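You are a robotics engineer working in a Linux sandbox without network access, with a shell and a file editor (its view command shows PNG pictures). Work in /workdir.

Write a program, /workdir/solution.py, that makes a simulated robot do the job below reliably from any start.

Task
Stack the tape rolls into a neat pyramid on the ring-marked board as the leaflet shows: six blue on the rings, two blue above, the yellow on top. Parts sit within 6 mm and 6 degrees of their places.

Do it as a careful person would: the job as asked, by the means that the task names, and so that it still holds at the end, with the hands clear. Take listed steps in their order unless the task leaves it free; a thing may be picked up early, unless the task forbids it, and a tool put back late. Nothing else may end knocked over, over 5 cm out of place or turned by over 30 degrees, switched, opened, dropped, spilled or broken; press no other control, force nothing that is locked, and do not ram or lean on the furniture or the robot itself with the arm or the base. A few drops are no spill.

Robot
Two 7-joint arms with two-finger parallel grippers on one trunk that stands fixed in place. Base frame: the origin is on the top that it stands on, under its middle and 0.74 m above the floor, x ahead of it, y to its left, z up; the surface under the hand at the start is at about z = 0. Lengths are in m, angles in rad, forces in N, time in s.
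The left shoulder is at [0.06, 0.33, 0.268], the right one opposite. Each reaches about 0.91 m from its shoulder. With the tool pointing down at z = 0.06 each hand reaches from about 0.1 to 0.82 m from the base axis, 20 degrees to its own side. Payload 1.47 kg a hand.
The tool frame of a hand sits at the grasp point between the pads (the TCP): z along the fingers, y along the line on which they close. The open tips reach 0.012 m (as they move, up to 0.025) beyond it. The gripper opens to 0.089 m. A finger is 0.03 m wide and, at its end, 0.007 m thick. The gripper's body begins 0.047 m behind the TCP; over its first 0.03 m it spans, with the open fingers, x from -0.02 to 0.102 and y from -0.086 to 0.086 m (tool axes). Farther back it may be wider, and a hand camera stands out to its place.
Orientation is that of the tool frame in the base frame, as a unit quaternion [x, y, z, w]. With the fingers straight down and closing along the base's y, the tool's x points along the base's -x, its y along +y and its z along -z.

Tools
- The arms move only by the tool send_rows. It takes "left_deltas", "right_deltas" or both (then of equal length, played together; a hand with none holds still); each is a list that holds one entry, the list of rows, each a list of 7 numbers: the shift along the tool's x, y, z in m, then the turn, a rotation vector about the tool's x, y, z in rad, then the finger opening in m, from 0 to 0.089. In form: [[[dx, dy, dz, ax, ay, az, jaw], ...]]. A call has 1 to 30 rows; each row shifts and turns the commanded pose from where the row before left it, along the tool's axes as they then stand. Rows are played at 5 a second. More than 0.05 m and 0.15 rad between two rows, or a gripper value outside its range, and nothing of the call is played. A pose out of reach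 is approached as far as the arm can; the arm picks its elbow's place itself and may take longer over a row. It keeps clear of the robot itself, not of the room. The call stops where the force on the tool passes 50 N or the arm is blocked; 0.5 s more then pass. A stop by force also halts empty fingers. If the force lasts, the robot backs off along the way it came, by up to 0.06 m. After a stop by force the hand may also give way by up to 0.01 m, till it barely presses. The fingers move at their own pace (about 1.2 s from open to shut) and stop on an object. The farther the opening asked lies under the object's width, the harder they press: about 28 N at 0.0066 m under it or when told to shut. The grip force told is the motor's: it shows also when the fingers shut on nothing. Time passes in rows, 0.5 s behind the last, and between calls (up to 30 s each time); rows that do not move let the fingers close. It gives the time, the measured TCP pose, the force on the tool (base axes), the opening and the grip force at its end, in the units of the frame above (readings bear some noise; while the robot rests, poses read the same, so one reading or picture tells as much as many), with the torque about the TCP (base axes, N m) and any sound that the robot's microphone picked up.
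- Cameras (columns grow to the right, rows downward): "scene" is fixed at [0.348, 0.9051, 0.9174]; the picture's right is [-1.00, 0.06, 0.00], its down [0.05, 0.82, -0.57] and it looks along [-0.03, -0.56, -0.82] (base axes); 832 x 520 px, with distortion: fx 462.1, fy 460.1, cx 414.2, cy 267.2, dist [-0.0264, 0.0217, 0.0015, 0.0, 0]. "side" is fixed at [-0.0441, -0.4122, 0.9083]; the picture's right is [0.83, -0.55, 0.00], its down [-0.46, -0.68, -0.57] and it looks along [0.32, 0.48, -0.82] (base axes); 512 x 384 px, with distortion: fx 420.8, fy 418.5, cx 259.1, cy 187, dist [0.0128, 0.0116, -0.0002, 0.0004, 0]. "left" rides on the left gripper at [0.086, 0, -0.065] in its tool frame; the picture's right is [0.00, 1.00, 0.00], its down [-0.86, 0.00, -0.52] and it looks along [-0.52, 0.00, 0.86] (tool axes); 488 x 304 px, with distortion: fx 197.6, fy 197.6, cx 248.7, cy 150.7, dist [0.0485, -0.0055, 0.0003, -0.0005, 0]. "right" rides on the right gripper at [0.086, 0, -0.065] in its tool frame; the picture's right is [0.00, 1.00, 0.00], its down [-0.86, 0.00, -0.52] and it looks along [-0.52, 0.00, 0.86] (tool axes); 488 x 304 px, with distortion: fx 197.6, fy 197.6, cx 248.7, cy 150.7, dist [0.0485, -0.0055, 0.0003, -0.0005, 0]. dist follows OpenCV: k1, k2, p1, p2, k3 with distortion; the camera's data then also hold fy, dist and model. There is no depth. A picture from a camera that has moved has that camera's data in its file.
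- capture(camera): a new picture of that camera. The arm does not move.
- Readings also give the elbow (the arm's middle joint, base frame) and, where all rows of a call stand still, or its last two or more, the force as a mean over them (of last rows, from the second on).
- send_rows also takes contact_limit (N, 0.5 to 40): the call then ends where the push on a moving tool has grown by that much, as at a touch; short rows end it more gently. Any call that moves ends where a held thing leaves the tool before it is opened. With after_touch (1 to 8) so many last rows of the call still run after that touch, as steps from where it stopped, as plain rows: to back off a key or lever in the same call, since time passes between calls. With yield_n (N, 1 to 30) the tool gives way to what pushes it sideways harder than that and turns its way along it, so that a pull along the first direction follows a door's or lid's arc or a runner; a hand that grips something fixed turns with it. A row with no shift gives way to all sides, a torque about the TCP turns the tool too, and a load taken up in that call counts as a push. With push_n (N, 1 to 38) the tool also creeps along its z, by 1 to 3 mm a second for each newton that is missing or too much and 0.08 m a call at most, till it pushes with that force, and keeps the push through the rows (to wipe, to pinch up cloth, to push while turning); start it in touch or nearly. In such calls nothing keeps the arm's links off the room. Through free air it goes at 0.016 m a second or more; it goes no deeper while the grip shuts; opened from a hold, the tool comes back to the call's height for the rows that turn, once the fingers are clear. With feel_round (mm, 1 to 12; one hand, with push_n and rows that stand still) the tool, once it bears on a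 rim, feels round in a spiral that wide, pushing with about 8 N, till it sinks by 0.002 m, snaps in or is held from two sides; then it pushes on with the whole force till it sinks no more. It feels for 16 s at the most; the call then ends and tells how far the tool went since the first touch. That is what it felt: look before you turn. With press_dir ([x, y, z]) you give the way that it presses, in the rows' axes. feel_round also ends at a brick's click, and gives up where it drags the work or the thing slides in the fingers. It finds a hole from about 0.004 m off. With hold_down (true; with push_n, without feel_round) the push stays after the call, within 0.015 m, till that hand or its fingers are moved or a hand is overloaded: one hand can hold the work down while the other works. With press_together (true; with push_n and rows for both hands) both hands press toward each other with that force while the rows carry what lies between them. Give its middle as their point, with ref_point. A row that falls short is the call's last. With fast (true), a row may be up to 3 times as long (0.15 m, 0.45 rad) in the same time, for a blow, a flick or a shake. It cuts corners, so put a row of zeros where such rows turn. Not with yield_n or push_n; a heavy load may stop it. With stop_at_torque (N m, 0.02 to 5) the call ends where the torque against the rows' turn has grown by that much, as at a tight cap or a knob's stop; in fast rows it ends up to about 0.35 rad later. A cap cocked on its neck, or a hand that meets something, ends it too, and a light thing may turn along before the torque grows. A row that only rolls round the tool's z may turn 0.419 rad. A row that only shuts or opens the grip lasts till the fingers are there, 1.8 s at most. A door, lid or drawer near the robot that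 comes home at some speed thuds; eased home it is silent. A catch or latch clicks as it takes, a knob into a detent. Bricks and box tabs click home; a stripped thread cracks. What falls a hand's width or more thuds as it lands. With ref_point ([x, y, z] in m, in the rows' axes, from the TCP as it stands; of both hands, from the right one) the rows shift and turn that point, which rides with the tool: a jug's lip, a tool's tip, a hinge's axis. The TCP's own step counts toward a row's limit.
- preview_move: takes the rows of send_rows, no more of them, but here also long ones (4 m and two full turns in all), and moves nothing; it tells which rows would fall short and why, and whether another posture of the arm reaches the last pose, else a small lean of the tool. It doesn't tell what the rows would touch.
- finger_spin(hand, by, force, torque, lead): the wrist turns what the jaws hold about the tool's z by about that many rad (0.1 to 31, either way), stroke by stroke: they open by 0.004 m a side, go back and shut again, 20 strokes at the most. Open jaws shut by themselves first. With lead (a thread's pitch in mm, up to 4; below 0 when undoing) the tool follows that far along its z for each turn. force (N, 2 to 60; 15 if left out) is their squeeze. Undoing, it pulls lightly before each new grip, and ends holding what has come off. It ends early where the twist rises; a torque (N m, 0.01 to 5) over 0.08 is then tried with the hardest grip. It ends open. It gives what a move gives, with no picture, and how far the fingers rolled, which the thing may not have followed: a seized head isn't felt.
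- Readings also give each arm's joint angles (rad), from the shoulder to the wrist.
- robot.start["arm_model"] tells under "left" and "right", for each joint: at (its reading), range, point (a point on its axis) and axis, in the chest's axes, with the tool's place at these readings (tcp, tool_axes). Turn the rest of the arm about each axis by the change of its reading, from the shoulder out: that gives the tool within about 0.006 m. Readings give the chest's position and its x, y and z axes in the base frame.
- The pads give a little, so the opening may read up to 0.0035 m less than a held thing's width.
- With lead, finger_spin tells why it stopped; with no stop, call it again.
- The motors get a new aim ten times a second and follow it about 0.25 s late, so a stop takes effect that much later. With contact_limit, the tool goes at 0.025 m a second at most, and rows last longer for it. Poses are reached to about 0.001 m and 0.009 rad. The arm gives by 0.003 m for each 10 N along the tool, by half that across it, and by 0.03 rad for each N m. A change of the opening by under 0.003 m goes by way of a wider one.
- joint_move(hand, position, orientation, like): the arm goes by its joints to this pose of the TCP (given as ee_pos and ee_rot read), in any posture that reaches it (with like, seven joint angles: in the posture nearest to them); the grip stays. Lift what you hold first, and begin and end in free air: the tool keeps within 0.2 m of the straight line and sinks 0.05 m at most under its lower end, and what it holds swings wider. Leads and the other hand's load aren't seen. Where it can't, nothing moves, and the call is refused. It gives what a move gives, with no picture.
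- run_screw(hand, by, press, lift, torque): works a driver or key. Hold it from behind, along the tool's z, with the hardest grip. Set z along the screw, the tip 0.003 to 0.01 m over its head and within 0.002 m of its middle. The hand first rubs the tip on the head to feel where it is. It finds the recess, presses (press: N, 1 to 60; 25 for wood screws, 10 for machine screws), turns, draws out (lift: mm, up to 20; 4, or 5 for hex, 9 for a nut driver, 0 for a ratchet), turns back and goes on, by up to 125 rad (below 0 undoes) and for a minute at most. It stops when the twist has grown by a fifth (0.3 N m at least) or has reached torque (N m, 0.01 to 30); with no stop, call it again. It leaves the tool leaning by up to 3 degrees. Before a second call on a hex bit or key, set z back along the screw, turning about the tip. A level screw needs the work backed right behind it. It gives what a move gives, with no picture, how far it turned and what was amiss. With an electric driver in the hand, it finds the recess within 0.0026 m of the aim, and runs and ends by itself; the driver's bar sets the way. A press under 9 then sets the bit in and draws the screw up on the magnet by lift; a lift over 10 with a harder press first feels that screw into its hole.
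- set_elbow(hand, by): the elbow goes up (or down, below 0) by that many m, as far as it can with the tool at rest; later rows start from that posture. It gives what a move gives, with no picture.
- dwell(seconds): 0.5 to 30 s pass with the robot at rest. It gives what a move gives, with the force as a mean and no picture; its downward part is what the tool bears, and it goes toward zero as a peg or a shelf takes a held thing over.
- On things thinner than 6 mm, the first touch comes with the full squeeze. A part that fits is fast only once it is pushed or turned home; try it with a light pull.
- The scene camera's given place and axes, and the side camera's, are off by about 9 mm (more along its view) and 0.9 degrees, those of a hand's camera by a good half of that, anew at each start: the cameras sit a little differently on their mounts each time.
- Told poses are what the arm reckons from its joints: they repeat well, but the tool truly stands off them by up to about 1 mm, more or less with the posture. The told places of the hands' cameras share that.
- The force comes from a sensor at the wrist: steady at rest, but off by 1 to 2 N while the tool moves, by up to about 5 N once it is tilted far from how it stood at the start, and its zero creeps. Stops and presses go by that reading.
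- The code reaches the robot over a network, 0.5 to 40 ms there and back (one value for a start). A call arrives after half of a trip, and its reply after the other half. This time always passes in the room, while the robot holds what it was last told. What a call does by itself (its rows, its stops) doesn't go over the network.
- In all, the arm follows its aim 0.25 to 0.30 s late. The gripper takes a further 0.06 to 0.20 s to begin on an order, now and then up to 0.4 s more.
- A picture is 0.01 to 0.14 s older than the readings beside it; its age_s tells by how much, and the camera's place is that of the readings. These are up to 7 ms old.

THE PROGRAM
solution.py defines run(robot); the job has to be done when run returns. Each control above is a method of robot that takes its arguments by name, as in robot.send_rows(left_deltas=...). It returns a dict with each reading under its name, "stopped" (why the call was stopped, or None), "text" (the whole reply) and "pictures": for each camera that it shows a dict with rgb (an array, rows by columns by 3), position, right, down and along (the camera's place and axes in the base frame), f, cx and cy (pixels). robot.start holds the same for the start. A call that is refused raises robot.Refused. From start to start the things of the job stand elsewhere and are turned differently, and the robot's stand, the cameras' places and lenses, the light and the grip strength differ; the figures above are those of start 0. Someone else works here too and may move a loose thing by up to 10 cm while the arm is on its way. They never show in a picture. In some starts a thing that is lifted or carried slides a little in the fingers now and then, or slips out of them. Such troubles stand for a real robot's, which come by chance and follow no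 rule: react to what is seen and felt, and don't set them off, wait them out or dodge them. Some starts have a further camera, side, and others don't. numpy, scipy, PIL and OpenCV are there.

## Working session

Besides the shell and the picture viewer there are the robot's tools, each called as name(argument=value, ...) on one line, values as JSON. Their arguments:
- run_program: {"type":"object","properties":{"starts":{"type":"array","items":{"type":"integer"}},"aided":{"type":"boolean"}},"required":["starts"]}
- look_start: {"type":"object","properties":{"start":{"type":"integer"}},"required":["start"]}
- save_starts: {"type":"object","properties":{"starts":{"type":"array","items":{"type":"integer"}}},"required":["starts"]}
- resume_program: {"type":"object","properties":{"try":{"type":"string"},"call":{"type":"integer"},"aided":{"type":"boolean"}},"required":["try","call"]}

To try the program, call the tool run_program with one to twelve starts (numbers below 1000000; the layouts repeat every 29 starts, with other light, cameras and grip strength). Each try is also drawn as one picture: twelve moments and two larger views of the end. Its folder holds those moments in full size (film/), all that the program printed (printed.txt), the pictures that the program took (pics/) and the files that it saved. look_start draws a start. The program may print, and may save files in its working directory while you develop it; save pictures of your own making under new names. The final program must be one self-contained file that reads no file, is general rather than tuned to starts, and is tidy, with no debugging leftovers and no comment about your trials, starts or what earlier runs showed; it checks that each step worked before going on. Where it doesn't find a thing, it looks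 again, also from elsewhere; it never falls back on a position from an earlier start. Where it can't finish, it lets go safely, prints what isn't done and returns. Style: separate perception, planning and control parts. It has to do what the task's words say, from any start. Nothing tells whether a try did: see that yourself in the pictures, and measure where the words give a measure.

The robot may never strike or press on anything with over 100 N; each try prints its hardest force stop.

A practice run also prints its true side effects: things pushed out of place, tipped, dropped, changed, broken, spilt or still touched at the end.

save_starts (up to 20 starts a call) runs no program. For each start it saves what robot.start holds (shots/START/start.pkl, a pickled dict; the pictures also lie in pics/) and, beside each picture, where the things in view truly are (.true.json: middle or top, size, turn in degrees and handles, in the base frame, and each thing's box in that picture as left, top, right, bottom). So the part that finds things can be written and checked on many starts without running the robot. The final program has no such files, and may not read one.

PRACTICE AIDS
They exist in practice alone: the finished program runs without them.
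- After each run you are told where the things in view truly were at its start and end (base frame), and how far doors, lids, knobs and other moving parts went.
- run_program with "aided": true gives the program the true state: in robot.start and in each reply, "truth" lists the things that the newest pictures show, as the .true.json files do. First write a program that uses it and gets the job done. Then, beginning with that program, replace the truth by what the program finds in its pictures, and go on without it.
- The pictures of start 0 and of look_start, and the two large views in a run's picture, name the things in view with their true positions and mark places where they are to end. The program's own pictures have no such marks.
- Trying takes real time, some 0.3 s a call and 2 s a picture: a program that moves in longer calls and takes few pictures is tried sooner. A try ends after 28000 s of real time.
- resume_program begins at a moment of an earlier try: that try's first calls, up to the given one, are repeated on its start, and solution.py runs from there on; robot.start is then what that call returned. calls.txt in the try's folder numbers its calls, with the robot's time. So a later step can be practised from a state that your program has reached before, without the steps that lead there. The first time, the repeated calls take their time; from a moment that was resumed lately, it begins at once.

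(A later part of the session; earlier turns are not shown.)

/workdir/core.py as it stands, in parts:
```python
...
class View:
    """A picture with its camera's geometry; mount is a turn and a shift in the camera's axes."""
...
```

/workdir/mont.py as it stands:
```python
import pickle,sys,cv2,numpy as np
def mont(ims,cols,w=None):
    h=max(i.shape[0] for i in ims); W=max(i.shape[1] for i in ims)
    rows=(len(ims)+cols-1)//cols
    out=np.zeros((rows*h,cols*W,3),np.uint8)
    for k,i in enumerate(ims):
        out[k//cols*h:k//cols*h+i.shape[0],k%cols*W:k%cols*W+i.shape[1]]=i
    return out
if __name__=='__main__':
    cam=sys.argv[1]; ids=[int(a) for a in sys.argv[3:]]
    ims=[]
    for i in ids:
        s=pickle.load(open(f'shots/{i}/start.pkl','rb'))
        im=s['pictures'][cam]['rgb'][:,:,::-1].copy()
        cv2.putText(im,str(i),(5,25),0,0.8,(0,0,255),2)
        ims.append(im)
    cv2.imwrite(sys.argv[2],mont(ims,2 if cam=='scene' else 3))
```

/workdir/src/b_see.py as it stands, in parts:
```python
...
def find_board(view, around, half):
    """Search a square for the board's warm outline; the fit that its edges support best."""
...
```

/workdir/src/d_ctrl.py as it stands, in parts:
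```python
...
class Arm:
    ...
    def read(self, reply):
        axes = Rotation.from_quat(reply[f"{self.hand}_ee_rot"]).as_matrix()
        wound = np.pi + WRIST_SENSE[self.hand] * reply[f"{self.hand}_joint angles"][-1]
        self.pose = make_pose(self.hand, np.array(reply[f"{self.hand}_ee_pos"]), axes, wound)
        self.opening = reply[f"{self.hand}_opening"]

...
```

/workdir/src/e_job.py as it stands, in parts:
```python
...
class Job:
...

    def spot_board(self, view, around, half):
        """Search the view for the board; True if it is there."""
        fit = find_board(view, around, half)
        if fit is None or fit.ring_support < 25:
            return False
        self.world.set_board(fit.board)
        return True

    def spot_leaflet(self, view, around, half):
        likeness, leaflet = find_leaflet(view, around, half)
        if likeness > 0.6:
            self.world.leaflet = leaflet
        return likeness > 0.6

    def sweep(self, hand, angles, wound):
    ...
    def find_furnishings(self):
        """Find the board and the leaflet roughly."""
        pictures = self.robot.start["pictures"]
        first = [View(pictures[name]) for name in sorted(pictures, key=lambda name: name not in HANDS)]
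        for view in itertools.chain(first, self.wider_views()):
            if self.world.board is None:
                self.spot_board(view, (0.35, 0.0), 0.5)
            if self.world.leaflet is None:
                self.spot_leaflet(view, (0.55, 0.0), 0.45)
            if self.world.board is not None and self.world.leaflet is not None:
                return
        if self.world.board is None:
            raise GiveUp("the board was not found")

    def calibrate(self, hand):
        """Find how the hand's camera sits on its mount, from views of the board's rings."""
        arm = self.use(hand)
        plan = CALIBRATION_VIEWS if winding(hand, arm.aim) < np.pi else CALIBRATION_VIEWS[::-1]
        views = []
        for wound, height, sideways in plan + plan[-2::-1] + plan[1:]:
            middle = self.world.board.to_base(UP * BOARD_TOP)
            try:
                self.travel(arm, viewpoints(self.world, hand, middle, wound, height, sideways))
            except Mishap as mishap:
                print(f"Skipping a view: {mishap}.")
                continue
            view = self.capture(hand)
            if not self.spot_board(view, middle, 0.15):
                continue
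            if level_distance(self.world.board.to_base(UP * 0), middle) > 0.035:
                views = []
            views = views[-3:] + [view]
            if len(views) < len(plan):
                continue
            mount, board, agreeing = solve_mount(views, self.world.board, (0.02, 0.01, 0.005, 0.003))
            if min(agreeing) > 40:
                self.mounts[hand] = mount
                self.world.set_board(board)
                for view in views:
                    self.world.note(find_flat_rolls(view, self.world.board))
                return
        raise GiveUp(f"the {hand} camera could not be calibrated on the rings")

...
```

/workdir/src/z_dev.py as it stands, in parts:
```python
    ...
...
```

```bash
                if name == 'capture':
                    log['calls'].append((state['n'], k['camera'], r['pictures'][k['camera']], r.get('truth')))
                    tr('capture', k['camera'], len(log['calls']) - 1)
                elif name == 'preview_move':
                    if 'fall short' in r['text']: tr('preview', r['text'])
                elif name == 'send_rows':
                    h = 'left' if 'left_deltas' in k else 'right'
                    tr(h, len(k[h + '_deltas'][0]), r[h + '_ee_pos'], r[h + '_opening'], r[h + '_wrist_force'], r[h + '_joint angles'], r['stopped'] or '',
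                       [l for l in r['text'].split('\n') if not l.startswith(('left_', 'right_', 'chest', 't:', 'stopped', 'left joints', 'right joints'))] or '')
                return r
            return call
    def wrap_method(name, after):
        old = getattr(Job, name)
        def new(self, *a, **k):
            tr('>>', name, *[x for x in a if isinstance(x, (str, Move))])
            r = old(self, *a, **k); after(self, *a); return r
        setattr(Job, name, new)
    def show(self, *a):
        tr('world', self.world.board, self.world.leaflet, self.mounts, [(r.colour[0], r.centre) for r in self.world.rolls])
        log['mounts'] = dict(self.mounts); log['board'] = vars(self.world.board)
    for name in ('find_furnishings', 'calibrate', 'take_stock', 'check_stack', 'search', 'after_drop', 'confirm_board'):
        wrap_method(name, show)
    wrap_method('carry_out', lambda *a: None)
    wrap_method('measure_held', lambda self, arm, *a: tr('held', arm.held.centre, arm.held.axis))
    try:
        _run(Spy())
    except Exception:
        tr(traceback.format_exc()); raise
    finally:
        tr('cpu', time.process_time())
        pickle.dump(log, open('log.pkl', 'wb'))
E
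cat > build.sh <<'E'
#!/bin/bash
cd /workdir
cat src/a_head.py src/b_see.py src/c_plan.py src/d_ctrl.py src/e_job.py > core.py
if [ "$1" = final ]; then cp core.py solution.py; else cat core.py src/z_dev.py > solution.py; fi
python3 -m py_compile solution.py
E
chmod +x build.sh; ./build.sh
cat > t2.py <<'E'
import pickle,time,numpy as np,sys
from core import *
from leaf2 import truth
np.set_printoptions(precision=4,suppress=True,linewidth=200)
for i in range(int(sys.argv[1]),int(sys.argv[2])):
    s=pickle.load(open(f'shots/{i}/start.pkl','rb')); T=truth(i)
    b=[t for t in T if t['name'].startswith('ring')][0]; l=[t for t in T if t['name']=='leaflet'][0]
    ly=np.radians(l['yaw']+90); lp=np.array(l['centre'][:2])-.0965*direction(ly)[:2]
    for c,p in s['pictures'].items():
        v=View(p); t=time.time(); f=find_board(v,(.35,0),.5); t1=time.time(); k,L=find_leaflet(v,(.55,0),.45); t2=time.time()
        print(i,c,'board',f and (np.round([(f.board.x-b['centre'][0])*1e3,(f.board.y-b['centre'][1])*1e3,np.degrees(wrap(2*(f.board.yaw-np.radians(b['yaw'])))/2)]),int(f.support),int(f.ring_support)),'leaflet',round(float(k),2),L and np.round([(L.x-lp[0])*1e3,(L.y-lp[1])*1e3,np.degrees(L.yaw-ly)]),round(t1-t,1),round(t2-t1,1))
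E
python3 t2.py 0 20 > o1.txt & python3 t2.py 20 40 > o2.txt; wait; cat o1.txt o2.txt | awk '$2=="left"'; cat o1.txt o2.txt | awk '$2!="left"' | head -60
```

```text
0 left board (array([2., 1., 1.]), 95, 51) leaflet 0.69 [14. -2.  3.] 0.4 2.0
1 left board (array([-6.,  1.,  0.]), 143, 84) leaflet 0.79 [ 0. -2.  1.] 0.4 1.8
2 left board (array([ 6.,  5., -0.]), 246, 174) leaflet 0.75 [10. -0.  0.] 0.5 2.0
3 left board (array([-3., -0.,  0.]), 192, 132) leaflet 0.73 [-4. -2.  0.] 0.4 2.0
4 left board (array([ 0., -2.,  0.]), 77, 41) leaflet 0.64 [-1. -1.  0.] 0.5 2.9
5 left board (array([ 5., -1., -0.]), 190, 131) leaflet 0.74 [ 6. -2.  1.] 0.5 2.1
6 left board (array([-6.,  3.,  0.]), 105, 60) leaflet 0.81 [-5. -0.  1.] 0.5 1.9
7 left board (array([ 4., -1., -0.]), 182, 124) leaflet 0.78 [ 4. -7.  1.] 0.4 1.7
8 left board (array([ 5., -1.,  1.]), 144, 110) leaflet 0.74 [ 4. -7.  2.] 0.4 2.1
9 left board (array([-2.,  2.,  0.]), 66, 33) leaflet 0.72 [-2. -0.  0.] 0.5 1.8
10 left board (array([-7.,  4., -0.]), 141, 86) leaflet 0.75 [-7. -4. -1.] 0.5 2.3
11 left board (array([-5., -6., -0.]), 210, 144) leaflet 0.79 [  2. -10.   1.] 0.5 2.0
12 left board (array([-1.,  0., -1.]), 152, 101) leaflet 0.7 [ 6.  0. -1.] 0.4 2.4
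13 left board (array([ 9., -4.,  0.]), 201, 138) leaflet 0.78 [  5. -13.   2.] 0.3 1.5
14 left board (array([ 3.,  3., -0.]), 173, 112) leaflet 0.72 [ 7. -1.  2.] 0.4 1.5
15 left board (array([-7., -6.,  1.]), 73, 37) leaflet 0.75 [-7. -6.  2.] 0.3 1.3
16 left board (array([-5., -1.,  1.]), 255, 180) leaflet 0.79 [-7. -8.  2.] 0.3 1.7
17 left board (array([ 5., -4., -0.]), 90, 50) leaflet 0.71 [ 4. -4. -1.] 0.5 1.8
18 left board (array([ 1.,  2., -0.]), 126, 75) leaflet 0.76 [10. -0.  0.] 0.3 1.5
19 left board (array([-8., -4.,  0.]), 72, 38) leaflet 0.75 [  3. -10.   1.] 0.5 1.7
20 left board (array([-0., -4., -0.]), 165, 108) leaflet 0.71 [  0. -10.   2.] 0.5 2.3
21 left board (array([ 3., -3., -0.]), 296, 216) leaflet 0.76 [  7. -12.   1.] 0.4 1.9
22 left board (array([ 2., -1., -0.]), 248, 173) leaflet 0.76 [  4. -10.   2.] 0.4 2.0
23 left board (array([-1.,  1., -0.]), 70, 62) leaflet 0.7 [14. -3.  2.] 0.5 2.2
24 left board (array([-3., -5.,  0.]), 177, 115) leaflet 0.76 [-3. -9.  1.] 0.9 3.0
25 left board (array([-4., -5., -0.]), 202, 126) leaflet 0.73 [  7. -11.   2.] 0.5 2.1
26 left board (array([ 4., -7., -0.]), 223, 157) leaflet 0.79 [  2. -10.  -1.] 0.6 2.4
27 left board (array([-3.,  0.,  1.]), 225, 161) leaflet 0.78 [-2. -4.  3.] 0.4 1.6
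28 left board (array([-8.,  4., -0.]), 68, 34) leaflet 0.69 [-10.  -4.   0.] 0.4 1.8
29 left board (array([ 9., -0., -1.]), 62, 28) leaflet 0.68 [  3. -12.   0.] 0.5 2.2
30 left board (array([5., 6., 0.]), 195, 135) leaflet 0.78 [ 5.  0. -2.] 0.6 2.6
31 left board (array([ 0.,  5., -0.]), 230, 162) leaflet 0.74 [-0. -0.  0.] 0.4 2.0
32 left board (array([-4., -2.,  1.]), 261, 187) leaflet 0.74 [-4. -2.  0.] 0.4 2.0
33 left board (array([-1., -2.,  0.]), 160, 111) leaflet 0.74 [ 9. -1.  0.] 0.4 1.9
34 left board (array([ 0., -4.,  1.]), 84, 44) leaflet 0.73 [-2. -4. -2.] 0.3 1.3
35 left board (array([364.,  75.,  -4.]), 62, 30) leaflet 0.8 [5. 0. 1.] 0.5 1.9
36 left board (array([4., 1., 0.]), 230, 162) leaflet 0.76 [ 4. -7.  1.] 0.4 1.8
37 left board (array([-2., -1., -0.]), 158, 110) leaflet 0.73 [-11.  -7.  -1.] 0.3 1.6
38 left board (array([202.,  10.,   0.]), 121, 88) leaflet 0.79 [-2. -0.  0.] 0.3 1.4
39 left board (array([310.,  -3.,  -9.]), 32, 3) leaflet 0.71 [-3. -6.  2.] 0.3 1.2
0 scene board (array([-3., -8., -0.]), 303, 200) leaflet 0.87 [  3. -22.   0.] 0.4 2.1
0 right board (array([ 161., -120.,  -67.]), 48, 31) leaflet 0.61 [ 3. -2.  0.] 0.4 1.9
0 side board (array([-12.,   2.,   0.]), 306, 200) leaflet 0.68 [-17.  -2.   0.] 0.5 1.9
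1 scene board (array([17., -6.,  1.]), 281, 190) leaflet 0.87 [ 21. -10.   1.] 0.4 1.8
1 right board (array([-1.,  5.,  1.]), 116, 88) leaflet 0.58 [-1.  8.  1.] 0.3 1.7
1 side board (array([  9., -39.,   0.]), 122, 53) leaflet 0.9 [ 18. -49.  -2.] 0.4 1.7
2 scene board (array([  3., -14.,  -1.]), 323, 213) leaflet 0.82 [ 10. -30.   0.] 0.3 1.7
2 right board (array([ 3.,  8., -0.]), 136, 108) leaflet 0.58 [10. 10.  0.] 0.4 2.2
2 side board (array([  4., -10.,  -0.]), 262, 203) leaflet 0.76 [ 10. -10.   0.] 0.5 2.3
3 scene board (array([-7., 25.,  0.]), 297, 203) leaflet 0.7 [-14.  18.   0.] 0.5 2.2
3 right board None leaflet 0.48 [307.  71.  -9.] 0.3 2.0
3 side board (array([8., 6., 0.]), 272, 158) leaflet 0.88 [ 6. -2.  0.] 0.5 2.2
4 scene board (array([ 5., 19., -0.]), 266, 206) leaflet 0.71 [ 8. 19.  0.] 0.5 2.6
4 right board (array([171., -71., -90.]), 45, 14) leaflet 0.57 [-12. -11.   3.] 0.6 2.2
4 side board (array([-11., -11.,   0.]), 304, 199) leaflet 0.89 [-10. -12.   0.] 1.0 4.3
5 scene board (array([ 14., -12.,  -0.]), 326, 213) leaflet 0.87 [ 19. -20.   1.] 0.9 2.5
5 right board None leaflet 0.49 [145. -77. -38.] 0.3 2.0
5 side board (array([-8., 14.,  1.]), 264, 192) leaflet 0.83 [-7. 16.  1.] 0.5 2.0
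6 scene board (array([ 4., -5.,  0.]), 267, 184) leaflet 0.81 [16. -9.  1.] 0.5 2.2
6 right board (array([  8., -13.,   0.]), 86, 47) leaflet 0.6 [  1. -18.  -2.] 0.5 2.1
6 side board (array([-30.,  33.,  -0.]), 156, 71) leaflet 0.89 [-26.  29.   1.] 0.6 2.5
7 scene board (array([-27.,  -1.,   1.]), 252, 162) leaflet 0.67 [-35.  -9.   1.] 0.5 2.3
7 right board (array([192., -57., -89.]), 34, 15) leaflet 0.56 [ 3. 13.  1.] 0.4 1.9
7 side board (array([-3.,  3., -0.]), 298, 193) leaflet 0.82 [ 4. -7.  1.] 0.4 1.9
8 scene board (array([ 3., -4., -0.]), 310, 214) leaflet 0.78 [-1. -7. -1.] 0.5 2.0
8 right board (array([ 4., -8.,  0.]), 74, 50) leaflet 0.55 [-1. -7. -1.] 0.4 1.7
8 side board (array([-6., -2., -0.]), 277, 201) leaflet 0.75 [-6. -7.  2.] 0.6 2.5
9 scene board (array([-20.,  -8.,   0.]), 292, 205) leaflet 0.86 [-22. -10.   0.] 0.5 2.4
9 right board None leaflet 0.45 [-133. -347.  -30.] 0.4 2.1
9 side board (array([-2., 14.,  0.]), 255, 174) leaflet 0.88 [-2. 10.  0.] 0.4 2.0
10 scene board (array([12., -3., -0.]), 277, 207) leaflet 0.87 [13. -5. -1.] 0.5 2.5
10 right board (array([-1., -6., -1.]), 99, 76) leaflet 0.59 [-3. -7.  2.] 0.5 2.4
10 side board (array([-17., -16.,  -0.]), 272, 177) leaflet 0.82 [-17. -13.  -1.] 0.5 2.4
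11 scene board (array([-9.,  7., -0.]), 329, 215) leaflet 0.84 [-9. -1.  1.] 0.5 2.9
11 right board (array([-2.,  2.,  1.]), 160, 121) leaflet 0.52 [-5.  8. -2.] 0.6 2.6
11 side board (array([ 9., -1., -0.]), 279, 204) leaflet 0.73 [ 5. -2. -2.] 0.4 1.7
12 scene board (array([21., -6., -1.]), 112, 77) leaflet 0.81 [ 38. -16.  -1.] 0.5 1.7
12 right board (array([ 234., -153.,  -73.]), 34, 13) leaflet 0.55 [7. 3. 5.] 0.2 1.6
12 side board (array([ 1.,  4., -1.]), 177, 68) leaflet 0.83 [ 3. -9.  2.] 0.6 2.3
13 scene board (array([-0., -2.,  0.]), 312, 214) leaflet 0.8 [  1. -10.  -1.] 0.4 1.8
13 right board None leaflet 0.58 [ 1.  0. -1.] 0.3 1.4
13 side board (array([3., 7., 1.]), 286, 208) leaflet 0.74 [ 2. 10. -1.] 0.3 1.5
14 scene board (array([ 6., 17., -2.]), 297, 215) leaflet 0.64 [ 8.  9. -1.] 0.3 1.5
14 right board (array([59., 46., 90.]), 77, 66) leaflet 0.6 [ 8. -1. -1.] 0.3 1.4
14 side board (array([ 0., -9.,  1.]), 289, 199) leaflet 0.79 [-2. -1. -1.] 0.3 1.4
15 scene board (array([-6., 26.,  1.]), 230, 175) leaflet 0.82 [-7. 24.  2.] 0.4 1.5
15 right board (array([ 132., -290.,   29.]), 18, 0) leaflet 0.48 [ 44. -19. -22.] 0.3 1.0
15 side board (array([  1., -24.,  -0.]), 321, 214) leaflet 0.78 [  3. -36.   2.] 0.3 1.4
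16 scene board (array([-11., -18.,   0.]), 320, 206) leaflet 0.82 [-16. -19.   2.] 0.5 2.3
16 right board (array([ 59.,  34., -90.]), 40, 6) leaflet 0.58 [ 6. -8. -1.] 0.3 1.7
16 side board (array([-13.,  -1.,   1.]), 306, 207) leaflet 0.72 [-14.   2.  -1.] 0.4 2.0
17 scene board (array([-334., -482.,    1.]), 51, 0) leaflet 0.72 [-10.  39.  -1.] 0.4 1.8
17 right board None leaflet 0.52 [  3. -13.  -4.] 0.3 1.9
17 side board (array([ 3., 19., -1.]), 313, 204) leaflet 0.86 [3. 4. 2.] 0.5 2.0
18 scene board (array([ 6., 10.,  0.]), 290, 208) leaflet 0.81 [10. -0.  0.] 0.4 1.9
18 right board (array([ 182., -488.,  -79.]), 14, 2) leaflet 0.47 [159. -29. -33.] 0.2 1.8
18 side board (array([ -0., -10.,  -0.]), 210, 104) leaflet 0.88 [  1. -21.   0.] 0.3 1.5
19 scene board (array([-3., -7., -0.]), 300, 209) leaflet 0.77 [ -6. -21.   1.] 0.4 1.6
19 right board (array([1., 1., 1.]), 41, 1) leaflet 0.59 [ 1. 20.  4.] 0.4 2.1
19 side board (array([15.,  1.,  1.]), 274, 203) leaflet 0.75 [23.  1.  1.] 0.3 1.6
```

```bash
cd /workdir; python3 - <<'E'
s=open('src/e_job.py').read()
s=s.replace('''    def spot_board(self, view, around, half):
        """Search the view for the board; True if it is there."""
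        fit = find_board(view, around, half)
        if fit is None or fit.ring_support < 25:''','''    def spot_board(self, view, around, half, least_support):
        """Search the view for the bare board; True if enough of its rings show."""
        fit = find_board(view, around, half)
        if fit is None or fit.ring_support < least_support:''')
s=s.replace("self.spot_board(view, (0.35, 0.0), 0.5)","self.spot_board(view, (0.35, 0.0), 0.5, 120)")
s=s.replace("self.spot_board(view, middle, 0.15):","self.spot_board(view, middle, 0.15, 50):")
s=s.replace("likeness > 0.6:","likeness > 0.63:").replace("return likeness > 0.6\n","return likeness > 0.63\n")
open('src/e_job.py','w').write(s)
E
./build.sh
```

```text
(no output)
```

run_program(starts=[0], aided=true)

```text
start 0: the program ran to its end; ended at 52 s after 34 calls; force stops 0; side effects: none; picture: runs/005_start0/film.png
truly, at the start (base frame, m): ring-marked board middle [0.31, 0.207, 0.009], turned -93.0 degrees; tape roll middle [0.25, 0.484, 0.025], turned -107.0 degrees; tape roll middle [0.186, -0.078, 0.025], turned -128.0 degrees; tape roll middle [0.248, 0.663, 0.025], turned -26.0 degrees; tape roll middle [0.239, -0.23, 0.025], turned 107.0 degrees; tape roll middle [0.432, 0.487, 0.025], turned 82.0 degrees; tape roll middle [0.374, -0.065, 0.025], turned 155.0 degrees; tape roll middle [0.482, 0.67, 0.025], turned 43.0 degrees; tape roll middle [0.571, -0.15, 0.025], turned 109.0 degrees; tape roll middle [0.406, -0.247, 0.025], turned -120.0 degrees; leaflet middle [0.634, 0.172, 0.133], turned -90.0 degrees
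truly, at the end (base frame, m): ring-marked board middle [0.31, 0.207, 0.009], turned -93.0 degrees; tape roll middle [0.25, 0.484, 0.025], turned -107.0 degrees; tape roll middle [0.186, -0.078, 0.025], turned -128.0 degrees; tape roll middle [0.248, 0.663, 0.025], turned -26.0 degrees; tape roll middle [0.239, -0.23, 0.025], turned 107.0 degrees; tape roll middle [0.432, 0.487, 0.025], turned 82.0 degrees; tape roll middle [0.374, -0.065, 0.025], turned 155.0 degrees; tape roll middle [0.482, 0.67, 0.025], turned 43.0 degrees; tape roll middle [0.571, -0.15, 0.025], turned 109.0 degrees; tape roll middle [0.406, -0.247, 0.025], turned -120.0 degrees; clamp disc middle [0.37, -0.79, 0.007], turned -90.0 degrees; filter wheel middle [0.37, -0.925, 0.009], turned -65.0 degrees
[32 46.4] Stopping: the left camera could not be calibrated on the rings.
[32 46.4] Not done: blue roll, back row, at -0.102 m along the board.
[32 46.4] Not done: blue roll, back row, at +0.000 m along the board.
[32 46.4] Not done: blue roll, back row, at +0.102 m along the board.
[32 46.4] Not done: blue roll, front row, at -0.102 m along the board.
[32 46.4] Not done: blue roll, front row, at +0.000 m along the board.
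[32 46.4] Not done: blue roll, front row, at +0.102 m along the board.
[32 46.4] Not done: blue roll, second layer, at -0.051 m along the board.
[32 46.4] Not done: blue roll, second layer, at +0.051 m along the board.
[32 46.4] Not done: yellow roll, top, at +0.000 m along the board.
```

```bash
cd /workdir; cut -c1-220 runs/005_start0/trace.txt; cat > t3.py <<'E'
import pickle,time,numpy as np,sys
from core import *
from mont import mont
np.set_printoptions(precision=4,suppress=True,linewidth=200)
L=pickle.load(open(sys.argv[1]+'/log.pkl','rb'))['calls']
for n,c,p,t in L:
    f=find_board(View(p),(.31,.2),.15); print(n,f)
cv2.imwrite('view/a.png',mont([p['rgb'][:,:,::-1] for n,c,p,t in L[:6]],3))
E
python3 t3.py runs/005_start0 | sed 's/np.float64//g;s/np.int64//g'
```

```text
[0 0] >> take_stock
[0 0] >> find_furnishings
[0 0] world Placement(x=np.float64(0.3072335140709789), y=np.float64(0.19874922091424793), yaw=np.float64(-1.6300592236462412)) Placement(x=np.float64(0.5510891827862457), y=np.float64(0.1702903804707068), yaw=np.float64
[0 0] >> calibrate left
[2 9.3] right 25 [0.2312, -0.7138, 0.3002] 0.0403 [0.0, 0.2, 0.0] [0.267, -0.613, -1.107, 2.012, -0.545, 1.454, -1.477]  
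[4 12.0] left 10 [0.2877, 0.2184, 0.23] 0.0396 [0.2, 0.0, 0.1] [0.677, -0.808, -0.18, 2.683, -0.138, 1.26, -2.108]  
[5 12.0] capture left 0
[7 16.4] left 17 [0.3735, 0.2299, 0.1702] 0.0396 [0.0, 0.0, 0.1] [0.286, -0.408, 0.021, 2.615, 0.014, 0.939, -0.757]  
[8 16.4] capture left 1
[10 20.4] left 16 [0.4369, 0.2183, 0.2298] 0.0396 [0.2, 0.0, 0.3] [0.044, -0.262, 0.227, 2.302, 0.066, 1.096, 0.703]  
[11 20.4] capture left 2
[13 23.8] left 13 [0.2635, 0.1837, 0.1693] 0.0396 [0.5, -0.3, 0.1] [0.101, -0.843, 0.501, 2.82, 0.408, 1.133, 1.805]  
[14 23.8] capture left 3
[16 28.0] left 17 [0.2992, 0.0729, 0.2299] 0.0396 [0.5, 0.1, 0.0] [0.398, -0.436, 0.377, 2.426, 0.175, 1.129, 0.604]  
[17 28.0] capture left 4
[19 31.2] left 12 [0.383, 0.2291, 0.1695] 0.0396 [0.4, 0.1, 0.1] [0.368, -0.377, -0.063, 2.59, -0.028, 0.923, -0.717]  
[20 31.2] capture left 5
[22 35.0] left 15 [0.3162, 0.2785, 0.2293] 0.0396 [0.3, -0.1, 0.2] [0.581, -0.803, -0.318, 2.662, -0.234, 1.262, -2.007]  
[23 35.0] capture left 6
[25 38.8] left 15 [0.3736, 0.2294, 0.1698] 0.0396 [0.3, 0.0, 0.2] [0.354, -0.412, -0.042, 2.618, -0.024, 0.934, -0.728]  
[26 38.8] capture left 7
[28 42.9] left 16 [0.4367, 0.2183, 0.229] 0.0396 [0.2, 0.1, 0.1] [0.113, -0.257, 0.161, 2.302, 0.047, 1.094, 0.721]  
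[29 42.9] capture left 8
[31 46.4] left 13 [0.2637, 0.1831, 0.1692] 0.0396 [0.2, -0.1, 0.1] [0.169, -0.812, 0.438, 2.82, 0.351, 1.112, 1.847]  
[32 46.4] capture left 9
[32 46.4] PRINT Stopping: the left camera could not be calibrated on the rings.
[32 46.4] PRINT Not done: blue roll, back row, at -0.102 m along the board.
[32 46.4] PRINT Not done: blue roll, back row, at +0.000 m along the board.
[32 46.4] PRINT Not done: blue roll, back row, at +0.102 m along the board.
[32 46.4] PRINT Not done: blue roll, front row, at -0.102 m along the board.
[32 46.4] PRINT Not done: blue roll, front row, at +0.000 m along the board.
[32 46.4] PRINT Not done: blue roll, front row, at +0.102 m along the board.
[32 46.4] PRINT Not done: blue roll, second layer, at -0.051 m along the board.
[32 46.4] PRINT Not done: blue roll, second layer, at +0.051 m along the board.
[32 46.4] PRINT Not done: yellow roll, top, at +0.000 m along the board.
[34 51.9] left 24 [0.2309, 0.7129, 0.3001] 0.0396 [0.2, 0.0, 0.2] [-0.845, -0.209, -0.279, 2.047, -0.058, 1.297, 1.991]  
[34 51.9] cpu 6.285149174
5 BoardFit(board=Placement(x=(0.31296745966304235), y=(0.20939588211877982), yaw=(1.5401809324174032)), support=(133), ring_support=(99), spread=(0.00029988347636099197))
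8 BoardFit(board=Placement(x=(0.2546074432070144), y=(0.2611697329049537), yaw=(-0.027467020209553786)), support=(77), ring_support=(54), spread=(0.00044557910883168014))
11 BoardFit(board=Placement(x=(0.30367439306610405), y=(0.2028095596242641), yaw=(1.5370192908497364)), support=(174), ring_support=(109), spread=(0.0003465049833349349))
14 BoardFit(board=Placement(x=(0.2591727308077227), y=(0.15270044255109064), yaw=(-0.029388122599311194)), support=(79), ring_support=(54), spread=(0.0004563386289186032))
17 BoardFit(board=Placement(x=(0.30330834898187525), y=(0.20918454956592464), yaw=(1.5334511668705124)), support=(125), ring_support=(87), spread=(0.00028925489463554866))
20 BoardFit(board=Placement(x=(0.3557563398234455), y=(0.258532504784062), yaw=(-0.03085334516526483)), support=(82), ring_support=(57), spread=(0.0005150655541316614))
23 BoardFit(board=Placement(x=(0.31322729513639297), y=(0.2093050742388432), yaw=(1.541076005855905)), support=(137), ring_support=(91), spread=(0.0002945970427563525))
26 BoardFit(board=Placement(x=(0.35629044496534473), y=(0.25856334243608), yaw=(-0.02971295089965265)), support=(85), ring_support=(60), spread=(0.0004787055127796619))
29 BoardFit(board=Placement(x=(0.30352498566702685), y=(0.2025907545987646), yaw=(1.5375418852861928)), support=(154), ring_support=(97), spread=(0.00036665045355618495))
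32 BoardFit(board=Placement(x=(0.25895657729123994), y=(0.15326605687229805), yaw=(-0.030690595191536597)), support=(77), ring_support=(52), spread=(0.0004432604918315292))
```

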